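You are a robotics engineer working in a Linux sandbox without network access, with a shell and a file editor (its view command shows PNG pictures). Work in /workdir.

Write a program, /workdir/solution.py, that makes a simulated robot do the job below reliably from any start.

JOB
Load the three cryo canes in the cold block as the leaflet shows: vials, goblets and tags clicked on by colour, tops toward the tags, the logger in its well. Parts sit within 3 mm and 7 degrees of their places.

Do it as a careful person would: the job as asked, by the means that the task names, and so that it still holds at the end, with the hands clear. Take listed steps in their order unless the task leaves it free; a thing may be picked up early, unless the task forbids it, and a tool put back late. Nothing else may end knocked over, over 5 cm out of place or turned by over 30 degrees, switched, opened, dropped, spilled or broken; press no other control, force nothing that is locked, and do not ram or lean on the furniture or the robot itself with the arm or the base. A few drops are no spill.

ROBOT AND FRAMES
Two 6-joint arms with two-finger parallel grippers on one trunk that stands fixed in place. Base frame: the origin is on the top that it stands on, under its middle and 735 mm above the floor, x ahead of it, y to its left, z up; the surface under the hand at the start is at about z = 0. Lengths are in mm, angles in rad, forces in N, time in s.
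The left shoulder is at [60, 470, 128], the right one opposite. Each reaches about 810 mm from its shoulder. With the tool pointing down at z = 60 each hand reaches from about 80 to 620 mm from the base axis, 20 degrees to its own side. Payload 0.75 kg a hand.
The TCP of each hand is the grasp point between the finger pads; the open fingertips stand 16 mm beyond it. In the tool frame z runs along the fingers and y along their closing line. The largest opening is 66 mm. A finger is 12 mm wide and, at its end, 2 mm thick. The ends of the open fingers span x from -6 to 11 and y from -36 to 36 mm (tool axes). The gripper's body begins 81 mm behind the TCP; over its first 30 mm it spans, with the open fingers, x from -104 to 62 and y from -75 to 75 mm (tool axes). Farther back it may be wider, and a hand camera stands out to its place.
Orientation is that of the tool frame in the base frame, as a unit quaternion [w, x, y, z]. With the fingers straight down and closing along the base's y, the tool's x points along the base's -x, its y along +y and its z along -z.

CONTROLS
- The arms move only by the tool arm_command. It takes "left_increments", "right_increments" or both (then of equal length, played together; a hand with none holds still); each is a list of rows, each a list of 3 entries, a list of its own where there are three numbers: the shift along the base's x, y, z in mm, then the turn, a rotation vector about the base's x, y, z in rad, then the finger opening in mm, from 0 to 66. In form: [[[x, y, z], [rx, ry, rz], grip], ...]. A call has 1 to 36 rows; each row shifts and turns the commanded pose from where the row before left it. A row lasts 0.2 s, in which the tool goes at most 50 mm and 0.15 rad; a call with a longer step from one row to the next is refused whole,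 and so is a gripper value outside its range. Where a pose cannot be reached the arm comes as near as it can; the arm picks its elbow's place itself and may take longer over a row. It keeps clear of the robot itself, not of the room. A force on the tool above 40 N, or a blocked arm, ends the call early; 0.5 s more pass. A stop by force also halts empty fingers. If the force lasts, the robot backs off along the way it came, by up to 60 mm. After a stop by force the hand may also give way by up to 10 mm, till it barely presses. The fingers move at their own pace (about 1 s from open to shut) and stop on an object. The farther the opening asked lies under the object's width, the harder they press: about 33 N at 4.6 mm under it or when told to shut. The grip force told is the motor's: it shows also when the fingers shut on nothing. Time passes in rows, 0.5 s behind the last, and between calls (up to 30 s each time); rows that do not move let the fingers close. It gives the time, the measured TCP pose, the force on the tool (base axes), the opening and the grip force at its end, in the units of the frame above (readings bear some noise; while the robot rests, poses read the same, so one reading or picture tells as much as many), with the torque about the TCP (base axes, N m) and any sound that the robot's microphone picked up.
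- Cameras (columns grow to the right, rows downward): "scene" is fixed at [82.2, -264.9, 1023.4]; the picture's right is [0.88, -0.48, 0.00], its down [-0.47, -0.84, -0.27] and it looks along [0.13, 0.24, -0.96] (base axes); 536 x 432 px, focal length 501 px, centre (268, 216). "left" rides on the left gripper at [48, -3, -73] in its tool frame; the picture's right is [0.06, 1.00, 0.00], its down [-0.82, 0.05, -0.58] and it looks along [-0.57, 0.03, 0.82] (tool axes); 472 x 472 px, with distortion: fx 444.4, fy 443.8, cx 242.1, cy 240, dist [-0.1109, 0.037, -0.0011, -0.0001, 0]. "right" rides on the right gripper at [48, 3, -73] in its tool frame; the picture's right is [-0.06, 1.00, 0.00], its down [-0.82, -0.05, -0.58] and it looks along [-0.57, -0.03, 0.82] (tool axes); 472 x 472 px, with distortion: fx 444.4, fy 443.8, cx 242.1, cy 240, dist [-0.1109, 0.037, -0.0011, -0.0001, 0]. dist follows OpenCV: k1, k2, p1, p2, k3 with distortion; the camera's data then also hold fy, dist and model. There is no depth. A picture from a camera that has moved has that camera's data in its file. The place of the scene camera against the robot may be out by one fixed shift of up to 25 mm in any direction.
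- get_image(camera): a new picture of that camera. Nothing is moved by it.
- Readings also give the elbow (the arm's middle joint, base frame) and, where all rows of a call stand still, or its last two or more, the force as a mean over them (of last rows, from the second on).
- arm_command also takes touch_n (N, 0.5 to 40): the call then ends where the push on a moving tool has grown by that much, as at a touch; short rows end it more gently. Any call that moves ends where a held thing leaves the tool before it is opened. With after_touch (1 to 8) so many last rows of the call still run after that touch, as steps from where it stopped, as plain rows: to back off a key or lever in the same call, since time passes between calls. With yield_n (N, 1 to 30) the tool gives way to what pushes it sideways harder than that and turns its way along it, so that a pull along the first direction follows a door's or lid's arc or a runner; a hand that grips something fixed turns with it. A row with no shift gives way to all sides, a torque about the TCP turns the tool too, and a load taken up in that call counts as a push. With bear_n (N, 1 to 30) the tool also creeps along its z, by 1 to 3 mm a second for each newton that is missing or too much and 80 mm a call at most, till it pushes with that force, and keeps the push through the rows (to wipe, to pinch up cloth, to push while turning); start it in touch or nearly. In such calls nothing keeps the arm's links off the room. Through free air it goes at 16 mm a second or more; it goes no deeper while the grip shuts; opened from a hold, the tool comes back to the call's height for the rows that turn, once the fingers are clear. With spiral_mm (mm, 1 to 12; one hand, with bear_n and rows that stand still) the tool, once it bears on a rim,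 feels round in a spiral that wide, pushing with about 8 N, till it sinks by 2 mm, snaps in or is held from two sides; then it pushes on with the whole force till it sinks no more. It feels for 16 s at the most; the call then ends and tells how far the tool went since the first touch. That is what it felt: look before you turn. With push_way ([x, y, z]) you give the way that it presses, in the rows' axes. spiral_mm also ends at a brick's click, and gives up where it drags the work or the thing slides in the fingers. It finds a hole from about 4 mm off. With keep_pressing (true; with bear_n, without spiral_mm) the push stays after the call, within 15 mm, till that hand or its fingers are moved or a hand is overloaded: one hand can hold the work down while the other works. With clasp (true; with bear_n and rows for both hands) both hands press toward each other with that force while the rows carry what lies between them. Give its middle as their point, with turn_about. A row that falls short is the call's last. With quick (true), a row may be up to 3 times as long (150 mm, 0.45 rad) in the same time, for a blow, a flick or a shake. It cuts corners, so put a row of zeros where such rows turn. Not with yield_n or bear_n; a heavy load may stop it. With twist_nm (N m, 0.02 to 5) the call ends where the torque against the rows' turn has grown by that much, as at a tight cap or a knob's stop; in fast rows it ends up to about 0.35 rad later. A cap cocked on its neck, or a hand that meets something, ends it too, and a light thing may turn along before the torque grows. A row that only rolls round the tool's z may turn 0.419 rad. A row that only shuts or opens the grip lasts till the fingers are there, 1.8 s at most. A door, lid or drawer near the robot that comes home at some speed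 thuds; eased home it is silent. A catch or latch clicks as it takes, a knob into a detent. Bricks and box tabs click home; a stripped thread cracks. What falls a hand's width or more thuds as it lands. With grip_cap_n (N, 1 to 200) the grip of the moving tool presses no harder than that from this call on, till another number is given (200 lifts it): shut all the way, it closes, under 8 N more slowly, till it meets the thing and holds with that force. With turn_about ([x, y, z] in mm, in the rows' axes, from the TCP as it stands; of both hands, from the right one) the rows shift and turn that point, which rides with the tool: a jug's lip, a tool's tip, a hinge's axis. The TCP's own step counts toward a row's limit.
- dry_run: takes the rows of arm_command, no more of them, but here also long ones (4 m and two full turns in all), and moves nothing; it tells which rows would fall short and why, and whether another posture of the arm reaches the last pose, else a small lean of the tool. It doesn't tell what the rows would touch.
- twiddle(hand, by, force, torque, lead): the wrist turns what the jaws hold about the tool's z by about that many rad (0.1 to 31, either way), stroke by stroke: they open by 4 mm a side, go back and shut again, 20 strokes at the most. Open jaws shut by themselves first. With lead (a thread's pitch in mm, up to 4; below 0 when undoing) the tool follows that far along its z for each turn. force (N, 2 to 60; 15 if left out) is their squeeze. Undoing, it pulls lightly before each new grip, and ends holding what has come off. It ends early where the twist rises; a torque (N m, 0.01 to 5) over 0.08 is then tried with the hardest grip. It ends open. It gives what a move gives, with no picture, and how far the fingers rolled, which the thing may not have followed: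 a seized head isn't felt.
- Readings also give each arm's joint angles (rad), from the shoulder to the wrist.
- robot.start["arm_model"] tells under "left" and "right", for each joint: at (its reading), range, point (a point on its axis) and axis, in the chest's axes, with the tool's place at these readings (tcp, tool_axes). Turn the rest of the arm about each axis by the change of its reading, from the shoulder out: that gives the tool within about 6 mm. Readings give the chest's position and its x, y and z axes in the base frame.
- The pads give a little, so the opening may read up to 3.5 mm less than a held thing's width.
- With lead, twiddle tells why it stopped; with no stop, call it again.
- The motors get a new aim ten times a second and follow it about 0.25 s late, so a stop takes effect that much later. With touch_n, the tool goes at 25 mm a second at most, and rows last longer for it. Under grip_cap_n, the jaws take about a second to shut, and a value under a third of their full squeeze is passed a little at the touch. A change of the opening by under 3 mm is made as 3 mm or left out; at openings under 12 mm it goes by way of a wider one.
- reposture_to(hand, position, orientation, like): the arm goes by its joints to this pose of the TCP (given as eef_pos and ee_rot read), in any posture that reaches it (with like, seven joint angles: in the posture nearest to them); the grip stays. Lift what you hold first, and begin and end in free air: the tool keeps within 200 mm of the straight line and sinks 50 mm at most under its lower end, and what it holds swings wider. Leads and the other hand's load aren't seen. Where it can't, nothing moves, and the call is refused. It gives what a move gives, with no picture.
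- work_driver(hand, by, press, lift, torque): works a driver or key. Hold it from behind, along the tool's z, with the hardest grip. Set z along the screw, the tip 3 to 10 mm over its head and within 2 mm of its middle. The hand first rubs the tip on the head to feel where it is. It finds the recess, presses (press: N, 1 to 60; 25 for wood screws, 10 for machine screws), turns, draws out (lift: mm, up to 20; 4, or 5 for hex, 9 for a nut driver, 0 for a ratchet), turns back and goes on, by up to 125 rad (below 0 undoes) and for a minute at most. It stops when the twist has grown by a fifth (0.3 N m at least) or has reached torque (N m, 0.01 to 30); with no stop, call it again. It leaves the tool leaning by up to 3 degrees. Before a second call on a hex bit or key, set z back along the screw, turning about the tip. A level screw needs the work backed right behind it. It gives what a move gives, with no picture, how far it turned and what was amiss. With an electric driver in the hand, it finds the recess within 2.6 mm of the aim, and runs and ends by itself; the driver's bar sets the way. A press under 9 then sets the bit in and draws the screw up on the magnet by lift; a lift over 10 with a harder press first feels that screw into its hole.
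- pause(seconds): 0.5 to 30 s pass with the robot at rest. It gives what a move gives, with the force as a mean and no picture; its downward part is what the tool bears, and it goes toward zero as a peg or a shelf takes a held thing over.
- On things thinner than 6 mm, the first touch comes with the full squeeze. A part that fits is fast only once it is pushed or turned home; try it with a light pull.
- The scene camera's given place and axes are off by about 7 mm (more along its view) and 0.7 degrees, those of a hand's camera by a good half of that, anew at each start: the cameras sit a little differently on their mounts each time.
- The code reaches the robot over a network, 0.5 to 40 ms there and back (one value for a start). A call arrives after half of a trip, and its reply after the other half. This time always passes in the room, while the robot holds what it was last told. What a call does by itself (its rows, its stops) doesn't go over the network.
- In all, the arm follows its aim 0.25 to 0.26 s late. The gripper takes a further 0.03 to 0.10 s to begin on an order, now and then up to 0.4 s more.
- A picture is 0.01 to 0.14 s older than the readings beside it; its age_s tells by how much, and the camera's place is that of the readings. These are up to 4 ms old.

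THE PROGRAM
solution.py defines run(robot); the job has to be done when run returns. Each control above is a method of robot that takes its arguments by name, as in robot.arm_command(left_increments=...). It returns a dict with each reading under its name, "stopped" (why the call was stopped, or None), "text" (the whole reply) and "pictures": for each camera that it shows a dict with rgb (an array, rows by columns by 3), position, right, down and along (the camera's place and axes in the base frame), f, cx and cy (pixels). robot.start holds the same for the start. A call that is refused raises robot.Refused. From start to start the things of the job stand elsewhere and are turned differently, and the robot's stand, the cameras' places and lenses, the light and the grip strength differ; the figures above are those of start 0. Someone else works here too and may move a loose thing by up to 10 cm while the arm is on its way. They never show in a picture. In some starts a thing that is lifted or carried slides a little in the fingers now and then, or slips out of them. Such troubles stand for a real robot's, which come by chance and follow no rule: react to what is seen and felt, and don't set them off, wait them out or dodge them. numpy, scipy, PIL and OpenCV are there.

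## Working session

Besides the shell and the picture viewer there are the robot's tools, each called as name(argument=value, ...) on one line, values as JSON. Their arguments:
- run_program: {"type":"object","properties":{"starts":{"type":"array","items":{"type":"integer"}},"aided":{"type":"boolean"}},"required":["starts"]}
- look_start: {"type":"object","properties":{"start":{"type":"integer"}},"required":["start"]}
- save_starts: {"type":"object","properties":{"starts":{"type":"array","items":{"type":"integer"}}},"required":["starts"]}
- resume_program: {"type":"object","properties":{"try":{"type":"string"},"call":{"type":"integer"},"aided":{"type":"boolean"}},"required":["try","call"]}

Start 0 reads:
clock: 0.0
left_eef_pos: [316.9, 153.5, 225.2]
left_ee_rot: [-0.006, 0.003, 1.0, 0.007]
left_contact_force: [-0.1, -0.5, -0.2]
left_wrist_torque: [0.0, -0.02, 0.01]
left_opening: 66.0
left_grip_force: 0.1
left_joint angles: [0.888, 0.178, 0.0, 1.354, 0.002, 1.628, 0.883]
left_elbow: [130.0, 383.2, 412.8]
right_eef_pos: [337.8, -100.7, 256.7]
right_ee_rot: [-0.005, -0.003, 1.0, -0.007]
right_contact_force: [0.5, 1.0, 0.0]
right_wrist_torque: [-0.01, -0.02, -0.01]
right_opening: 66.0
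right_grip_force: 0.1
right_joint angles: [0.927, 0.417, 0.0, 0.89, 0.0, 1.852, 0.92]
right_elbow: [166.2, -329.0, 377.8]
chest position: [-0.0, -0.0, 128.1]
chest axes: [[1.0, -0.0002, 0.0], [0.0002, 1.0, 0.0], [0.0, 0.0, 1.0]]
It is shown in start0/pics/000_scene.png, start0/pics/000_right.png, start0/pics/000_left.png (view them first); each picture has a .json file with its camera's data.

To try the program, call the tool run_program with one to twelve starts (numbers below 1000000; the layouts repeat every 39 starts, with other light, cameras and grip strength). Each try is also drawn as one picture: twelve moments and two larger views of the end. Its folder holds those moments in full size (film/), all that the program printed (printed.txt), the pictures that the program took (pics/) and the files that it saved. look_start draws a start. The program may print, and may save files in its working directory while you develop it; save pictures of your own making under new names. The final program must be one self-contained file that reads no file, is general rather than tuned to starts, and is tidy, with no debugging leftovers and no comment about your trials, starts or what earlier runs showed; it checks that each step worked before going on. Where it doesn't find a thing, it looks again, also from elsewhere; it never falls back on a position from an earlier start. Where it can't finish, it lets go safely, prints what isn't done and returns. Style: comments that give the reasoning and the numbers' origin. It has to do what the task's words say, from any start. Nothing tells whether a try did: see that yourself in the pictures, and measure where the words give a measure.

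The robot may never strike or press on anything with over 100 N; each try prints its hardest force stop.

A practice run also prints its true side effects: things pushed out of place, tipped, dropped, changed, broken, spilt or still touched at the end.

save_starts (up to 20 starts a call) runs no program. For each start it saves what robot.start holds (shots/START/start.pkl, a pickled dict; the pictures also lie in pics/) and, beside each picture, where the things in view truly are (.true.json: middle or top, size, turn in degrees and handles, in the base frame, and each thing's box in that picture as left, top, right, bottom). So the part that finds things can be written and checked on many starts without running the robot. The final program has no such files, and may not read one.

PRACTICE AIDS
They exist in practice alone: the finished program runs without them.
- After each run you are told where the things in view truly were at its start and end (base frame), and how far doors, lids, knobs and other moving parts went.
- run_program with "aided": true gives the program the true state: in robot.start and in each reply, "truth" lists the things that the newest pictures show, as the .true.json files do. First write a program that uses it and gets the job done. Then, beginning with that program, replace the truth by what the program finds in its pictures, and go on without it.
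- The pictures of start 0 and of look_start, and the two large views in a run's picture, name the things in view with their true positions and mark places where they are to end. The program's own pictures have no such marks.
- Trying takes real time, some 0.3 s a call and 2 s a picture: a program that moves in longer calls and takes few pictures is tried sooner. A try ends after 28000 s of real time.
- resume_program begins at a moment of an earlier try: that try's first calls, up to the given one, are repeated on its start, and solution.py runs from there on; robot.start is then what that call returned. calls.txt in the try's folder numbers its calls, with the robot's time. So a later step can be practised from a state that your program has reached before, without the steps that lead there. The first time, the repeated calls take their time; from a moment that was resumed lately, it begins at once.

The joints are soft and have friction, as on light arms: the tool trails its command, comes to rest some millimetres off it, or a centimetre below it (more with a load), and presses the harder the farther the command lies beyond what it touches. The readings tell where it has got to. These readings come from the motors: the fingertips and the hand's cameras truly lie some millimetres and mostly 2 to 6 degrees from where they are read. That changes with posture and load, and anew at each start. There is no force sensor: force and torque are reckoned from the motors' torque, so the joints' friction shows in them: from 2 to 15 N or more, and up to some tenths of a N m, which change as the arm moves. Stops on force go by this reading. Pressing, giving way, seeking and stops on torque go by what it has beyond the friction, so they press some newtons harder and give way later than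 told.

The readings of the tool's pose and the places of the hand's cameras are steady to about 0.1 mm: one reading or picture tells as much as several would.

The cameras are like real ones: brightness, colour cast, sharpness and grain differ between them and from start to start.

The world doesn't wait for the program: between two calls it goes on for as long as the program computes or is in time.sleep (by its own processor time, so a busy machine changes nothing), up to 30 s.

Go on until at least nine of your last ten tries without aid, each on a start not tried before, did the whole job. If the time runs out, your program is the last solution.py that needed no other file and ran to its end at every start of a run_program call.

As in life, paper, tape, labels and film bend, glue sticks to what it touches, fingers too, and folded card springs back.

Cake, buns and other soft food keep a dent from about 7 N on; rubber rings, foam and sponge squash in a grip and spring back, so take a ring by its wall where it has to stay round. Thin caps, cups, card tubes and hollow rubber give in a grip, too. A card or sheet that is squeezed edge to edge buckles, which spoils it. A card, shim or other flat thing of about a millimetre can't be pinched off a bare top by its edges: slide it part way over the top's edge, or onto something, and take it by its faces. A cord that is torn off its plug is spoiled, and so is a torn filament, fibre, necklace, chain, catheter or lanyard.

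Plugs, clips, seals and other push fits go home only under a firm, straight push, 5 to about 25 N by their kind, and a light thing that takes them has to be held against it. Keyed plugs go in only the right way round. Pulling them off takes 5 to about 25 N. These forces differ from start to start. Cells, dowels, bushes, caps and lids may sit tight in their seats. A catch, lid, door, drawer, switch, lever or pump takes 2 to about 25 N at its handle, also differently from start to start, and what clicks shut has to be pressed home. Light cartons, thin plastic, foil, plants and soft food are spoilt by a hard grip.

```bash
cd /workdir; ls -laR . | head -50; cat start0/pics/*.json; nproc; free -g
```

```text
.:
total 16
drwxr-xr-x  4 agent agent 4096 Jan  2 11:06 .
drwxr-xr-x 22 root  root  4096 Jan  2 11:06 ..
drwxr-xr-x  2 agent agent 4096 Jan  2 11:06 pics
drwxr-xr-x  3 agent agent 4096 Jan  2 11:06 start0

./pics:
total 8
drwxr-xr-x 2 agent agent 4096 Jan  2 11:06 .
drwxr-xr-x 4 agent agent 4096 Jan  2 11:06 ..

./start0:
total 12
drwxr-xr-x 3 agent agent 4096 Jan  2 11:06 .
drwxr-xr-x 4 agent agent 4096 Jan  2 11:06 ..
drwxr-xr-x 2 agent agent 4096 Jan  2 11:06 pics

./start0/pics:
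total 1076
drwxr-xr-x 2 agent agent   4096 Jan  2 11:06 .
drwxr-xr-x 3 agent agent   4096 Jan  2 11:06 ..
-rw-r--r-- 1 agent agent    271 Jan  1  1970 000_left.json
-rw-r--r-- 1 agent agent 319667 Jan  1  1970 000_left.png
-rw-r--r-- 1 agent agent    275 Jan  1  1970 000_right.json
-rw-r--r-- 1 agent agent 355649 Jan  1  1970 000_right.png
-rw-r--r-- 1 agent agent    196 Jan  1  1970 000_scene.json
-rw-r--r-- 1 agent agent 400046 Jan  1  1970 000_scene.png
{"position": [270.5, 150.2, 298.2], "right": [-0.0543, 0.9984, 0.013], "down": [0.824, 0.0375, 0.5653], "along": [0.564, 0.0414, -0.8247], "f": 444.4, "cx": 242.1, "cy": 240.0, "fy": 443.8, "dist": [-0.1109, 0.037, -0.0011, -0.0001, 0], "model": "radial", "age_s": 0.034}{"position": [290.0, -96.9, 330.0], "right": [0.0542, 0.9984, -0.0151], "down": [0.823, -0.0361, 0.5669], "along": [0.5655, -0.0432, -0.8236], "f": 444.4, "cx": 242.1, "cy": 240.0, "fy": 443.8, "dist": [-0.1109, 0.037, -0.0011, -0.0001, 0], "model": "radial", "age_s": 0.036}{"position": [82.2, -264.9, 1023.4], "right": [0.8754, -0.4833, 0.0], "down": [-0.4655, -0.8431, -0.2692], "along": [0.1301, 0.2357, -0.9631], "f": 500.6, "cx": 268.0, "cy": 216.0, "age_s": 0.121}2
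               total        used        free      shared  buff/cache   available
Mem:               3           0           3           0           0           3
Swap:              0           0           0
```

View /workdir/start0/pics/000_scene.png

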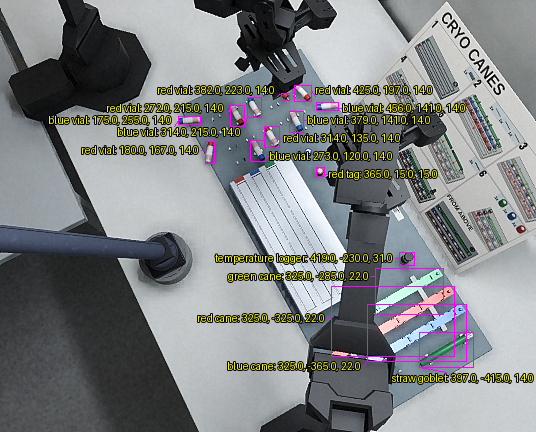

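View /workdir/start0/pics/000_right.png

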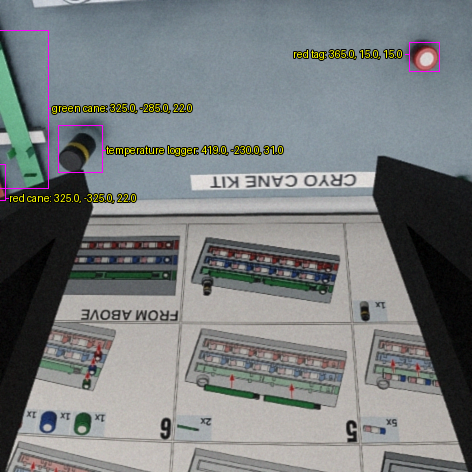

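View /workdir/start0/pics/000_left.png

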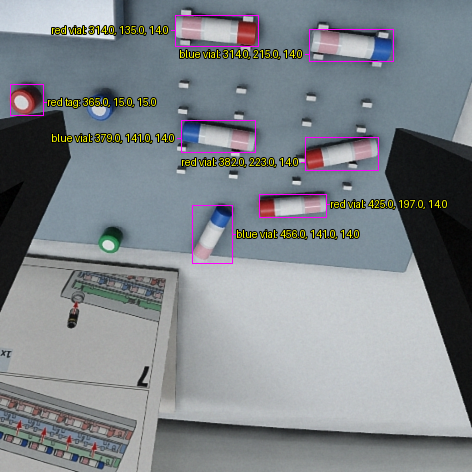

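save_starts(starts=[0,1,2,3,4,5,6,7,8,9,10,11,12,13,14,15,16,17,18,19])

```text
shots/0: start.pkl, pics/000_scene.true.json, pics/000_right.true.json, pics/000_left.true.json
shots/1: start.pkl, pics/000_scene.true.json, pics/000_right.true.json, pics/000_left.true.json
shots/2: start.pkl, pics/000_scene.true.json, pics/000_right.true.json, pics/000_left.true.json
shots/3: start.pkl, pics/000_scene.true.json, pics/000_right.true.json, pics/000_left.true.json
shots/4: start.pkl, pics/000_scene.true.json, pics/000_right.true.json, pics/000_left.true.json
shots/5: start.pkl, pics/000_scene.true.json, pics/000_right.true.json, pics/000_left.true.json
shots/6: start.pkl, pics/000_scene.true.json, pics/000_right.true.json, pics/000_left.true.json
shots/7: start.pkl, pics/000_scene.true.json, pics/000_right.true.json, pics/000_left.true.json
shots/8: start.pkl, pics/000_scene.true.json, pics/000_right.true.json, pics/000_left.true.json
shots/9: start.pkl, pics/000_scene.true.json, pics/000_right.true.json, pics/000_left.true.json
shots/10: start.pkl, pics/000_scene.true.json, pics/000_right.true.json, pics/000_left.true.json
shots/11: start.pkl, pics/000_scene.true.json, pics/000_right.true.json, pics/000_left.true.json
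shots/12: start.pkl, pics/000_scene.true.json, pics/000_right.true.json, pics/000_left.true.json
shots/13: start.pkl, pics/000_scene.true.json, pics/000_right.true.json, pics/000_left.true.json
shots/14: start.pkl, pics/000_scene.true.json, pics/000_right.true.json, pics/000_left.true.json
shots/15: start.pkl, pics/000_scene.true.json, pics/000_right.true.json, pics/000_left.true.json
shots/16: start.pkl, pics/000_scene.true.json, pics/000_right.true.json, pics/000_left.true.json
shots/17: start.pkl, pics/000_scene.true.json, pics/000_right.true.json, pics/000_left.true.json
shots/18: start.pkl, pics/000_scene.true.json, pics/000_right.true.json, pics/000_left.true.json
shots/19: start.pkl, pics/000_scene.true.json, pics/000_right.true.json, pics/000_left.true.json
```

look_start(start=1)

```text
clock: 0.0
left_eef_pos: [345.4, 359.0, 279.0]
left_ee_rot: [-0.006, 0.0, 1.0, 0.004]
left_contact_force: [0.0, -0.2, -0.4]
left_wrist_torque: [-0.05, -0.06, 0.01]
left_opening: 65.9
left_grip_force: 0.0
left_joint angles: [0.372, -0.155, 0.0, 1.576, -0.002, 1.735, 0.37]
left_elbow: [71.1, 466.1, 434.0]
right_eef_pos: [289.6, 0.6, 228.3]
right_ee_rot: [0.0, -0.002, 1.0, 0.0]
right_contact_force: [1.6, 0.8, 0.3]
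right_wrist_torque: [-0.09, 0.01, 0.02]
right_opening: 65.9
right_grip_force: 0.0
right_joint angles: [1.117, 0.773, 0.0, 0.361, 0.002, 2.009, 1.112]
right_elbow: [171.0, -243.0, 301.0]
chest position: [0.1, 0.0, 128.0]
chest axes: [[1.0, -0.0002, 0.0], [0.0002, 1.0, 0.0], [0.0, 0.0, 1.0]]
pictures: runs/002_start1/pics/000_scene.png, runs/002_start1/pics/000_right.png, runs/002_start1/pics/000_left.png
```

```bash
cd /workdir; ls shots/0/pics; cat shots/0/pics/*.true.json; python3 -c "
import pickle
d=pickle.load(open('shots/0/start.pkl','rb'))
for k,v in d.items():
    if k!='pictures': print(k, repr(v))
print({k:{kk:(vv if kk!='rgb' else vv.shape) for kk,vv in v.items()} for k,v in d['pictures'].items()})
"; python3 -V; python3 -c "import cv2,scipy,numpy;print(cv2.__version__,scipy.__version__,numpy.__version__)"; pip list 2>/dev/null
```

```text
000_left.json
000_left.png
000_left.true.json
000_right.json
000_right.png
000_right.true.json
000_scene.json
000_scene.png
000_scene.true.json
{"time_s": 0.0, "things": [{"name": "red cane", "centre": [325.0, -325.0, 22.0], "size": [290.0, 17.0, 12.0], "yaw": 180.0, "tilt": 0, "foot_top_z": [16.0, 28.0]}, {"name": "blue cane", "centre": [325.0, -365.0, 22.0], "size": [290.0, 17.0, 12.0], "yaw": 180.0, "tilt": 0, "foot_top_z": [16.0, 28.0]}, {"name": "green cane", "centre": [325.0, -285.0, 22.0], "size": [290.0, 17.0, 12.0], "yaw": 180.0, "tilt": 0, "foot_top_z": [16.0, 28.0]}, {"name": "temperature logger", "centre": [419.0, -230.0, 31.0], "size": [18.0, 18.0, 46.0], "yaw": -72.0, "tilt": 0, "foot_top_z": [8.0, 54.0]}, {"name": "red vial", "centre": [180.0, 167.0, 14.0], "size": [47.0, 13.0, 13.0], "yaw": -125.0, "tilt": 11, "foot_top_z": [7.0, 22.0]}, {"name": "red vial", "centre": [272.0, 215.0, 14.0], "size": [47.0, 13.0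, 13.0], "yaw": 90.0, "tilt": 3, "foot_top_z": [8.0, 21.0]}, {"name": "red vial", "centre": [314.0, 135.0, 14.0], "size": [47.0, 13.0, 13.0], "yaw": -90.0, "tilt": 3, "foot_top_z": [8.0, 21.0], "box": [175, 15, 258, 46]}, {"name": "red vial", "centre": [382.0, 223.0, 14.0], "size": [47.0, 13.0, 13.0], "yaw": 108.0, "tilt": 11, "foot_top_z": [7.0, 22.0], "box": [305, 137, 378, 170]}, {"name": "red vial", "centre": [425.0, 197.0, 14.0], "size": [47.0, 13.0, 13.0], "yaw": 102.0, "tilt": 11, "foot_top_z": [7.0, 22.0], "box": [259, 194, 326, 217]}, {"name": "blue vial", "centre": [175.0, 255.0, 14.0], "size": [47.0, 13.0, 13.0], "yaw": -23.0, "tilt": 11, "foot_top_z": [7.0, 22.0]}, {"name": "blue vial", "centre": [273.0, 120.0, 14.0], "size": [47.0, 13.0, 13.0], "yaw": 90.0, "tilt": 9, "foot_top_z": [7.0, 22.0]}, {"name": "blue vial", "centre": [314.0, 215.0, 14.0], "size": [47.0, 13.0, 13.0], "yaw": -90.0, "tilt": 3, "foot_top_z": [8.0, 21.0], "box": [309, 29, 393, 61]}, {"name": "blue vial", "centre": [379.0, 141.0, 14.0], "size": [47.0, 13.0, 13.0], "yaw": 86.0, "tilt": 11, "foot_top_z": [7.0, 22.0], "box": [181, 120, 255, 152]}, {"name": "blue vial", "centre": [456.0, 141.0, 14.0], "size": [47.0, 13.0, 13.0], "yaw": -21.0, "tilt": 11, "foot_top_z": [7.0, 22.0], "box": [192, 205, 232, 263]}, {"name": "straw goblet", "centre": [397.0, -415.0, 14.0], "size": [118.0, 13.0, 13.0], "yaw": 180.0, "tilt": 4, "foot_top_z": [8.0, 21.0]}, {"name": "red tag", "centre": [365.0, 15.0, 15.0], "size": [16.0, 16.0, 14.0], "yaw": -90.0, "tilt": 0, "foot_top_z": [8.0, 22.0], "box": [10, 84, 43, 115]}]}{"time_s": 0.0, "things": [{"name": "red cane", "centre": [325.0, -325.0, 22.0], "size": [290.0, 17.0, 12.0], "yaw": 180.0, "tilt": 0, "foot_top_z": [16.0, 28.0], "box": [-8, 164, 5, 200]}, {"name":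 "blue cane", "centre": [325.0, -365.0, 22.0], "size": [290.0, 17.0, 12.0], "yaw": 180.0, "tilt": 0, "foot_top_z": [16.0, 28.0]}, {"name": "green cane", "centre": [325.0, -285.0, 22.0], "size": [290.0, 17.0, 12.0], "yaw": 180.0, "tilt": 0, "foot_top_z": [16.0, 28.0], "box": [-8, 30, 48, 188]}, {"name": "temperature logger", "centre": [419.0, -230.0, 31.0], "size": [18.0, 18.0, 46.0], "yaw": -72.0, "tilt": 0, "foot_top_z": [8.0, 54.0], "box": [58, 125, 102, 172]}, {"name": "red vial", "centre": [180.0, 167.0, 14.0], "size": [47.0, 13.0, 13.0], "yaw": -125.0, "tilt": 11, "foot_top_z": [7.0, 22.0]}, {"name": "red vial", "centre": [272.0, 215.0, 14.0], "size": [47.0, 13.0, 13.0], "yaw": 90.0, "tilt": 3, "foot_top_z": [8.0, 21.0]}, {"name": "red vial", "centre": [314.0, 135.0, 14.0], "size": [47.0, 13.0, 13.0], "yaw": -90.0, "tilt": 3, "foot_top_z": [8.0, 21.0]}, {"name": "red vial", "centre": [382.0, 223.0, 14.0], "size": [47.0, 13.0, 13.0], "yaw": 108.0, "tilt": 11, "foot_top_z": [7.0, 22.0]}, {"name": "red vial", "centre": [425.0, 197.0, 14.0], "size": [47.0, 13.0, 13.0], "yaw": 102.0, "tilt": 11, "foot_top_z": [7.0, 22.0]}, {"name": "blue vial", "centre": [175.0, 255.0, 14.0], "size": [47.0, 13.0, 13.0], "yaw": -23.0, "tilt": 11, "foot_top_z": [7.0, 22.0]}, {"name": "blue vial", "centre": [273.0, 120.0, 14.0], "size": [47.0, 13.0, 13.0], "yaw": 90.0, "tilt": 9, "foot_top_z": [7.0, 22.0]}, {"name": "blue vial", "centre": [314.0, 215.0, 14.0], "size": [47.0, 13.0, 13.0], "yaw": -90.0, "tilt": 3, "foot_top_z": [8.0, 21.0]}, {"name": "blue vial", "centre": [379.0, 141.0, 14.0], "size": [47.0, 13.0, 13.0], "yaw": 86.0, "tilt": 11, "foot_top_z": [7.0, 22.0]}, {"name": "blue vial", "centre": [456.0, 141.0, 14.0], "size": [47.0, 13.0, 13.0], "yaw": -21.0, "tilt": 11, "foot_top_z":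 [7.0, 22.0]}, {"name": "straw goblet", "centre": [397.0, -415.0, 14.0], "size": [118.0, 13.0, 13.0], "yaw": 180.0, "tilt": 4, "foot_top_z": [8.0, 21.0]}, {"name": "red tag", "centre": [365.0, 15.0, 15.0], "size": [16.0, 16.0, 14.0], "yaw": -90.0, "tilt": 0, "foot_top_z": [8.0, 22.0], "box": [409, 42, 439, 71]}]}{"time_s": 0.0, "things": [{"name": "red cane", "centre": [325.0, -325.0, 22.0], "size": [290.0, 17.0, 12.0], "yaw": 180.0, "tilt": 0, "foot_top_z": [16.0, 28.0], "box": [331, 286, 454, 356]}, {"name": "blue cane", "centre": [325.0, -365.0, 22.0], "size": [290.0, 17.0, 12.0], "yaw": 180.0, "tilt": 0, "foot_top_z": [16.0, 28.0], "box": [367, 304, 466, 361]}, {"name": "green cane", "centre": [325.0, -285.0, 22.0], "size": [290.0, 17.0, 12.0], "yaw": 180.0, "tilt": 0, "foot_top_z": [16.0, 28.0], "box": [375, 268, 443, 314]}, {"name": "temperature logger", "centre": [419.0, -230.0, 31.0], "size": [18.0, 18.0, 46.0], "yaw": -72.0, "tilt": 0, "foot_top_z": [8.0, 54.0], "box": [399, 252, 414, 265]}, {"name": "red vial", "centre": [180.0, 167.0, 14.0], "size": [47.0, 13.0, 13.0], "yaw": -125.0, "tilt": 11, "foot_top_z": [7.0, 22.0], "box": [205, 141, 214, 163]}, {"name": "red vial", "centre": [272.0, 215.0, 14.0], "size": [47.0, 13.0, 13.0], "yaw": 90.0, "tilt": 3, "foot_top_z": [8.0, 21.0], "box": [230, 105, 244, 126]}, {"name": "red vial", "centre": [314.0, 135.0, 14.0], "size": [47.0, 13.0, 13.0], "yaw": -90.0, "tilt": 3, "foot_top_z": [8.0, 21.0], "box": [264, 126, 279, 147]}, {"name": "red vial", "centre": [382.0, 223.0, 14.0], "size": [47.0, 13.0, 13.0], "yaw": 108.0, "tilt": 11, "foot_top_z": [7.0, 22.0], "box": [281, 93, 289, 100]}, {"name": "red vial", "centre": [425.0, 197.0, 14.0], "size": [47.0, 13.0, 13.0], "yaw": 102.0, "tilt": 11, "foot_top_z": [7.0, 22.0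], "box": [294, 85, 311, 101]}, {"name": "blue vial", "centre": [175.0, 255.0, 14.0], "size": [47.0, 13.0, 13.0], "yaw": -23.0, "tilt": 11, "foot_top_z": [7.0, 22.0], "box": [178, 116, 200, 124]}, {"name": "blue vial", "centre": [273.0, 120.0, 14.0], "size": [47.0, 13.0, 13.0], "yaw": 90.0, "tilt": 9, "foot_top_z": [7.0, 22.0], "box": [250, 140, 265, 161]}, {"name": "blue vial", "centre": [314.0, 215.0, 14.0], "size": [47.0, 13.0, 13.0], "yaw": -90.0, "tilt": 3, "foot_top_z": [8.0, 21.0], "box": [247, 97, 261, 117]}, {"name": "blue vial", "centre": [379.0, 141.0, 14.0], "size": [47.0, 13.0, 13.0], "yaw": 86.0, "tilt": 11, "foot_top_z": [7.0, 22.0], "box": [289, 111, 303, 132]}, {"name": "blue vial", "centre": [456.0, 141.0, 14.0], "size": [47.0, 13.0, 13.0], "yaw": -21.0, "tilt": 11, "foot_top_z": [7.0, 22.0], "box": [316, 102, 338, 110]}, {"name": "straw goblet", "centre": [397.0, -415.0, 14.0], "size": [118.0, 13.0, 13.0], "yaw": 180.0, "tilt": 4, "foot_top_z": [8.0, 21.0], "box": [419, 332, 473, 367]}, {"name": "red tag", "centre": [365.0, 15.0, 15.0], "size": [16.0, 16.0, 14.0], "yaw": -90.0, "tilt": 0, "foot_top_z": [8.0, 22.0], "box": [316, 167, 324, 176]}]}stopped None
text 'clock: 0.0\nleft_eef_pos: [316.9, 153.5, 225.2]\nleft_ee_rot: [-0.006, 0.003, 1.0, 0.007]\nleft_contact_force: [-0.1, -0.5, -0.2]\nleft_wrist_torque: [0.0, -0.02, 0.01]\nleft_opening: 66.0\nleft_grip_force: 0.1\nleft_joint angles: [0.888, 0.178, 0.0, 1.354, 0.002, 1.628, 0.883]\nleft_elbow: [130.0, 383.2, 412.8]\nright_eef_pos: [337.8, -100.7, 256.7]\nright_ee_rot: [-0.005, -0.003, 1.0, -0.007]\nright_contact_force: [0.5, 1.0, 0.0]\nright_wrist_torque: [-0.01, -0.02, -0.01]\nright_opening: 66.0\nright_grip_force: 0.1\nright_joint angles: [0.927, 0.417, 0.0, 0.89, 0.0, 1.852, 0.92]\nright_elbow: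 [166.2, -329.0, 377.8]\nchest position: [-0.0, -0.0, 128.1]\nchest axes: [[1.0, -0.0002, 0.0], [0.0002, 1.0, 0.0], [0.0, 0.0, 1.0]]'
clock 0.0
left_eef_pos [316.9, 153.5, 225.2]
left_ee_rot [-0.006, 0.003, 1.0, 0.007]
left_contact_force [-0.1, -0.5, -0.2]
left_wrist_torque [0.0, -0.02, 0.01]
left_opening 66.0
left_grip_force 0.1
left_joint angles [0.888, 0.178, 0.0, 1.354, 0.002, 1.628, 0.883]
left_elbow [130.0, 383.2, 412.8]
right_eef_pos [337.8, -100.7, 256.7]
right_ee_rot [-0.005, -0.003, 1.0, -0.007]
right_contact_force [0.5, 1.0, 0.0]
right_wrist_torque [-0.01, -0.02, -0.01]
right_opening 66.0
right_grip_force 0.1
right_joint angles [0.927, 0.417, 0.0, 0.89, 0.0, 1.852, 0.92]
right_elbow [166.2, -329.0, 377.8]
chest position [-0.0, -0.0, 128.1]
chest axes [[1.0, -0.0002, 0.0], [0.0002, 1.0, 0.0], [0.0, 0.0, 1.0]]
arm_model {'left': {'at': [0.88802, 0.17733, 0.0, 1.3535, 0.00122, 1.62909, 0.88261], 'range': [[-3.05433, 3.05433], [-1.81514, 1.22173], [0.0, 0.0], [0.03491, 3.10669], [-3.05433, 3.05433], [-1.8326, 2.19911], [-3.05433, 3.05433]], 'point': [[60.0, 470.0, -48.0], [60.0, 470.0, 0.0], [60.0, 470.0, 0.0], [130.4, 383.5, 284.8], [256.5, 228.4, 292.8], [319.5, 150.9, 296.8], [318.2, 152.3, 192.1]], 'axis': [[0.0, 0.0, -1.0], [0.7758, 0.631, 0.0], [0.0, 0.0, 0.0], [0.7758, 0.631, 0.0], [-0.6305, 0.7752, -0.0399], [0.7758, 0.631, -0.0012], [0.0125, -0.0134, 0.9998]], 'slides': [False, False, False, False, False, False, False], 'tcp': [317.1, 153.6, 97.1], 'tool_axes': [[-0.9999, 0.0046, 0.0118], [0.0048, 0.9999, 0.0134], [-0.0117, 0.0134, -0.9998]]}, 'right': {'at': [0.9259, 0.41748, 0.0, 0.88925, 0.00035, 1.85197, 0.91926], 'range': [[-3.05433, 3.05433], [-1.81514, 1.22173], [0.0, 0.0], [0.03491, 3.10669], [-3.05433, 3.05433], [-1.8326, 2.19911], [-3.05433, 3.05433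]], 'point': [[60.0, -470.0, -48.0], [60.0, -470.0, 0.0], [60.0, -470.0, 0.0], [165.8, -329.3, 250.1], [281.9, -175.0, 302.3], [339.9, -97.9, 328.5], [338.8, -99.3, 223.7]], 'axis': [[0.0, 0.0, 1.0], [-0.7992, 0.6011, 0.0], [0.0, 0.0, 0.0], [-0.7992, 0.6011, 0.0], [0.5802, 0.7715, 0.2611], [-0.7993, 0.601, 0.0004], [-0.0106, -0.0134, -0.9999]], 'slides': [False, False, False, False, False, False, False], 'tcp': [337.9, -100.5, 128.7], 'tool_axes': [[-0.9999, -0.0059, 0.0099], [-0.006, 0.9999, -0.0134], [-0.0098, -0.0134, -0.9999]]}}
{'scene': {'position': array([  82.2, -264.9, 1023.4]), 'right': array([ 0.8754, -0.4833,  0.    ]), 'down': array([-0.4655, -0.8431, -0.2692]), 'along': array([ 0.1301,  0.2357, -0.9631]), 'f': 500.6, 'cx': 268.0, 'cy': 216.0, 'age_s': 0.121, 'rgb': (432, 536, 3)}, 'right': {'position': array([290. , -96.9, 330. ]), 'right': array([ 0.0542,  0.9984, -0.0151]), 'down': array([ 0.823 , -0.0361,  0.5669]), 'along': array([ 0.5655, -0.0432, -0.8236]), 'f': 444.4, 'cx': 242.1, 'cy': 240.0, 'fy': 443.8, 'dist': array([-1.109e-01,  3.700e-02, -1.100e-03, -1.000e-04,  0.000e+00]), 'model': 'radial', 'age_s': 0.036, 'rgb': (472, 472, 3)}, 'left': {'position': array([270.5, 150.2, 298.2]), 'right': array([-0.0543,  0.9984,  0.013 ]), 'down': array([0.824 , 0.0375, 0.5653]), 'along': array([ 0.564 ,  0.0414, -0.8247]), 'f': 444.4, 'cx': 242.1, 'cy': 240.0, 'fy': 443.8, 'dist': array([-1.109e-01,  3.700e-02, -1.100e-03, -1.000e-04,  0.000e+00]), 'model': 'radial', 'age_s': 0.034, 'rgb': (472, 472, 3)}}
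Python 3.13.15
4.12.0 1.16.1 2.3.5
```

View /workdir/runs/002_start1/pics/000_scene.png

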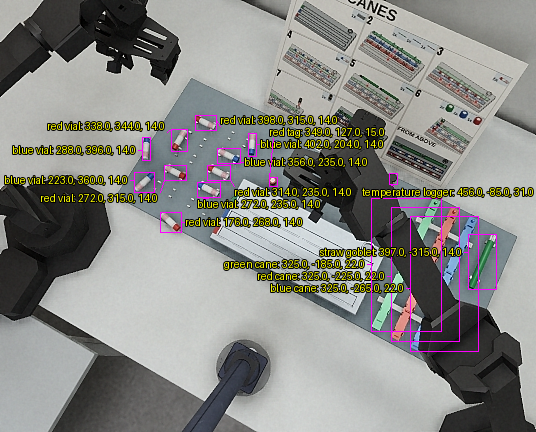

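```bash
cd /workdir; mkdir -p v; cat > mont.py <<'E'
import sys, numpy as np
from PIL import Image
def mont(files, out, cols=4, scale=1.0):
    ims=[Image.open(f).convert('RGB') if isinstance(f,str) else Image.fromarray(f) for f in files]
    ims=[i.resize((int(i.width*scale),int(i.height*scale)),Image.LANCZOS) for i in ims]
    w=max(i.width for i in ims);h=max(i.height for i in ims)
    rows=(len(ims)+cols-1)//cols
    M=Image.new('RGB',(w*cols,h*rows))
    for k,i in enumerate(ims): M.paste(i,((k%cols)*w,(k//cols)*h))
    M.save(out)
if __name__=='__main__':
    mont(sys.argv[4:],sys.argv[1],int(sys.argv[2]),float(sys.argv[3]))
E
python3 - <<'E'
import pickle
from mont import mont
ims=[pickle.load(open(f'shots/{i}/start.pkl','rb'))['pictures']['scene']['rgb'] for i in range(20)]
mont(ims[:12],'v/a.png',3,1)
mont(ims[1:2],'v/b.png',1,3)
E
```

```text
(no output)
```

View /workdir/v/a.png

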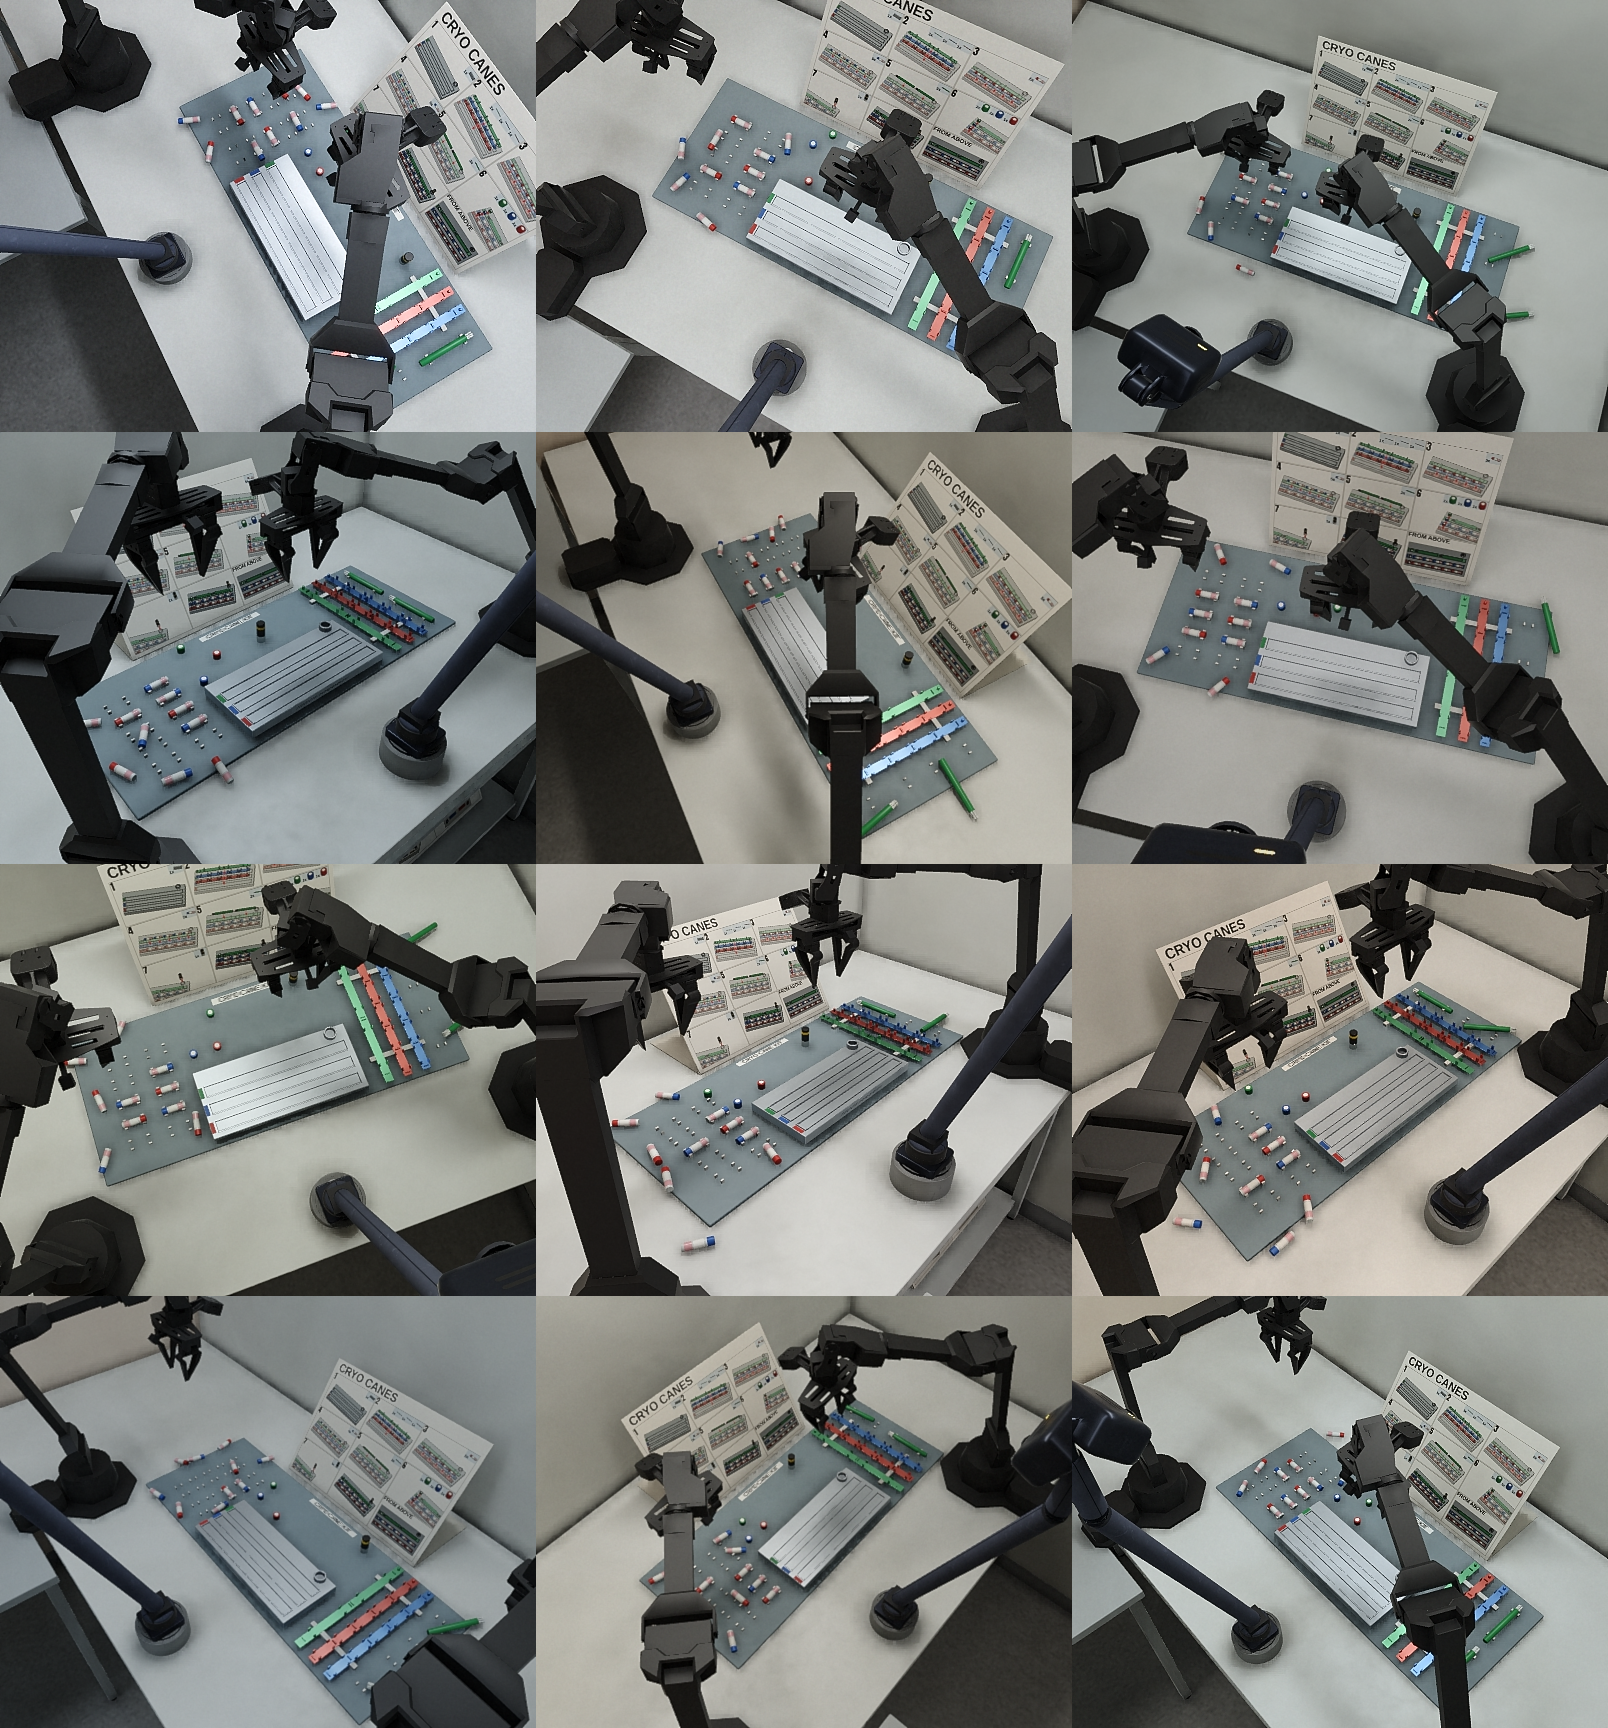

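View /workdir/v/b.png

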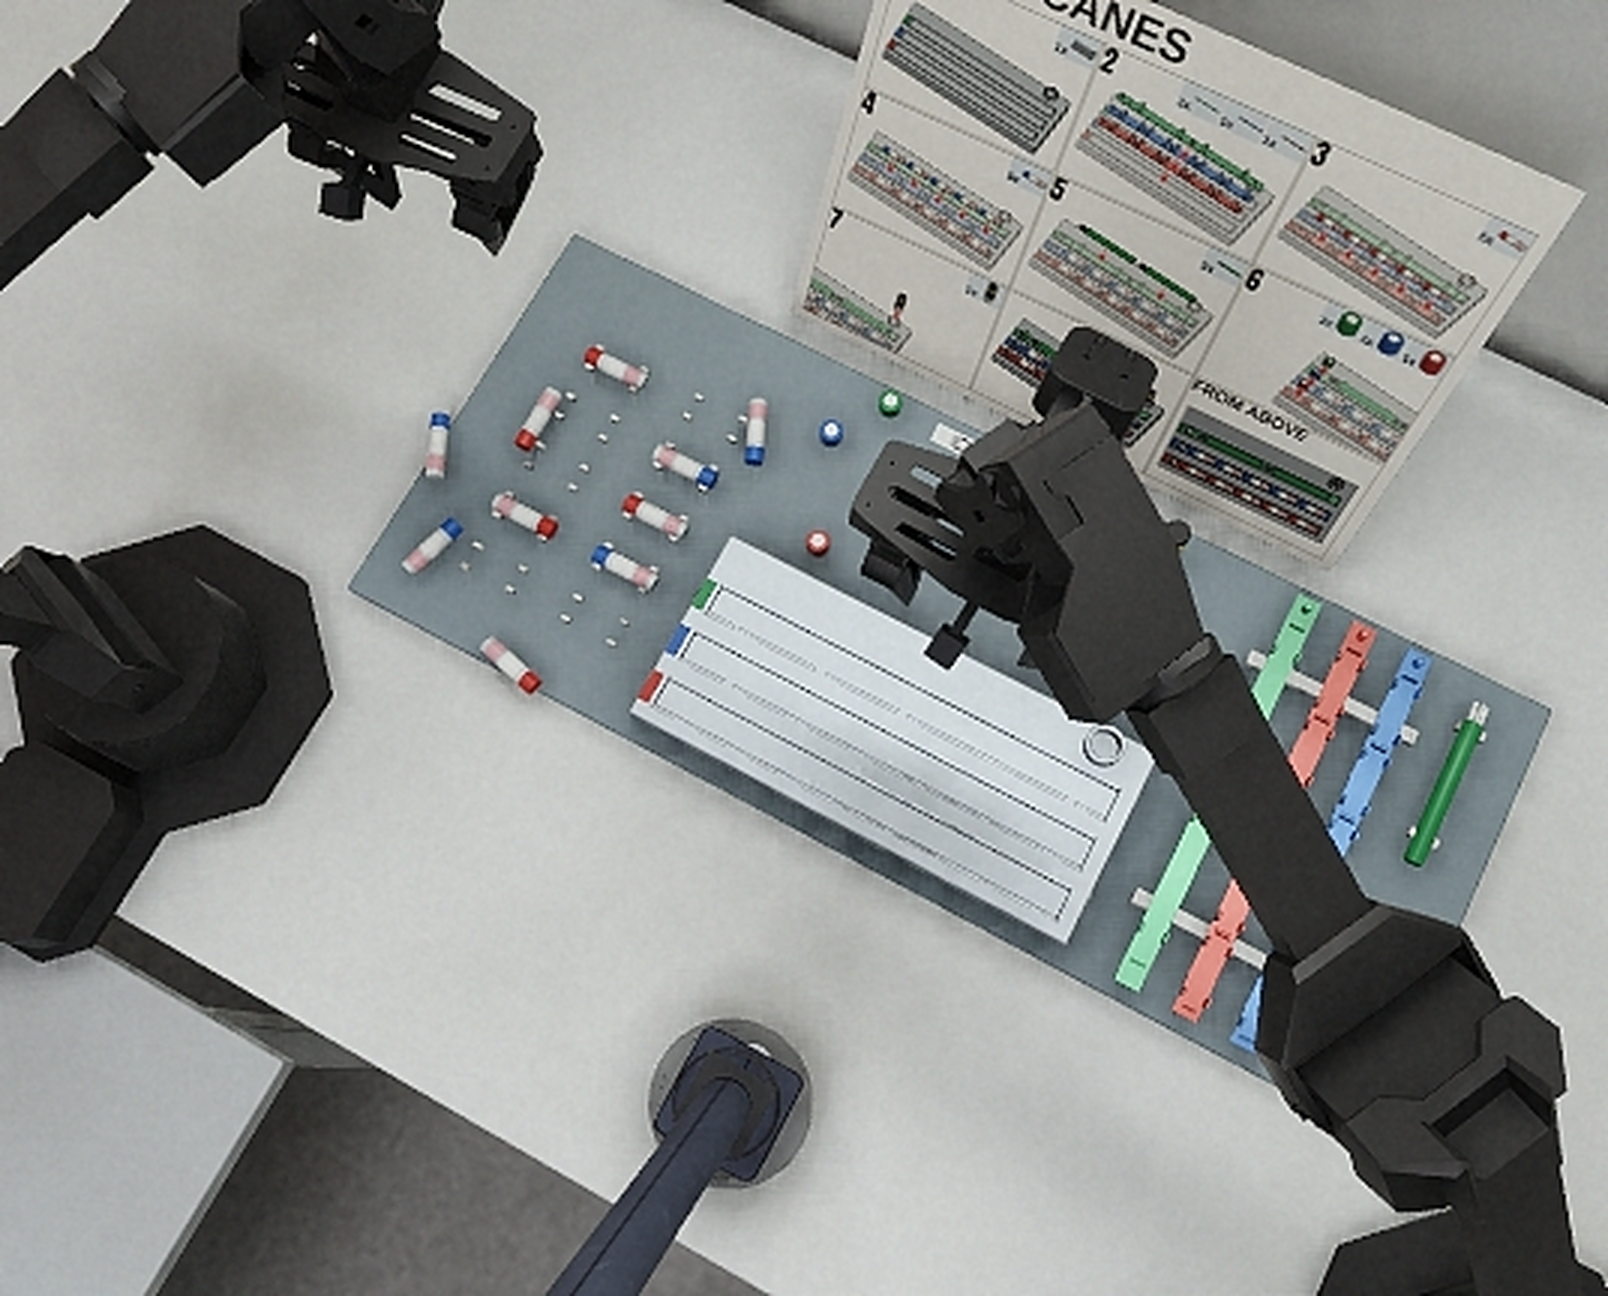

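save_starts(starts=[20,21,22,23,24,25,26,27,28,29,30,31,32,33,34,35,36,37,38,39])

```text
shots/20: start.pkl, pics/000_scene.true.json, pics/000_right.true.json, pics/000_left.true.json
shots/21: start.pkl, pics/000_scene.true.json, pics/000_right.true.json, pics/000_left.true.json
shots/22: start.pkl, pics/000_scene.true.json, pics/000_right.true.json, pics/000_left.true.json
shots/23: start.pkl, pics/000_scene.true.json, pics/000_right.true.json, pics/000_left.true.json
shots/24: start.pkl, pics/000_scene.true.json, pics/000_right.true.json, pics/000_left.true.json
shots/25: start.pkl, pics/000_scene.true.json, pics/000_right.true.json, pics/000_left.true.json
shots/26: start.pkl, pics/000_scene.true.json, pics/000_right.true.json, pics/000_left.true.json
shots/27: start.pkl, pics/000_scene.true.json, pics/000_right.true.json, pics/000_left.true.json
shots/28: start.pkl, pics/000_scene.true.json, pics/000_right.true.json, pics/000_left.true.json
shots/29: start.pkl, pics/000_scene.true.json, pics/000_right.true.json, pics/000_left.true.json
shots/30: start.pkl, pics/000_scene.true.json, pics/000_right.true.json, pics/000_left.true.json
shots/31: start.pkl, pics/000_scene.true.json, pics/000_right.true.json, pics/000_left.true.json
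shots/32: start.pkl, pics/000_scene.true.json, pics/000_right.true.json, pics/000_left.true.json
shots/33: start.pkl, pics/000_scene.true.json, pics/000_right.true.json, pics/000_left.true.json
shots/34: start.pkl, pics/000_scene.true.json, pics/000_right.true.json, pics/000_left.true.json
shots/35: start.pkl, pics/000_scene.true.json, pics/000_right.true.json, pics/000_left.true.json
shots/36: start.pkl, pics/000_scene.true.json, pics/000_right.true.json, pics/000_left.true.json
shots/37: start.pkl, pics/000_scene.true.json, pics/000_right.true.json, pics/000_left.true.json
shots/38: start.pkl, pics/000_scene.true.json, pics/000_right.true.json, pics/000_left.true.json
shots/39: start.pkl, pics/000_scene.true.json, pics/000_right.true.json, pics/000_left.true.json
```

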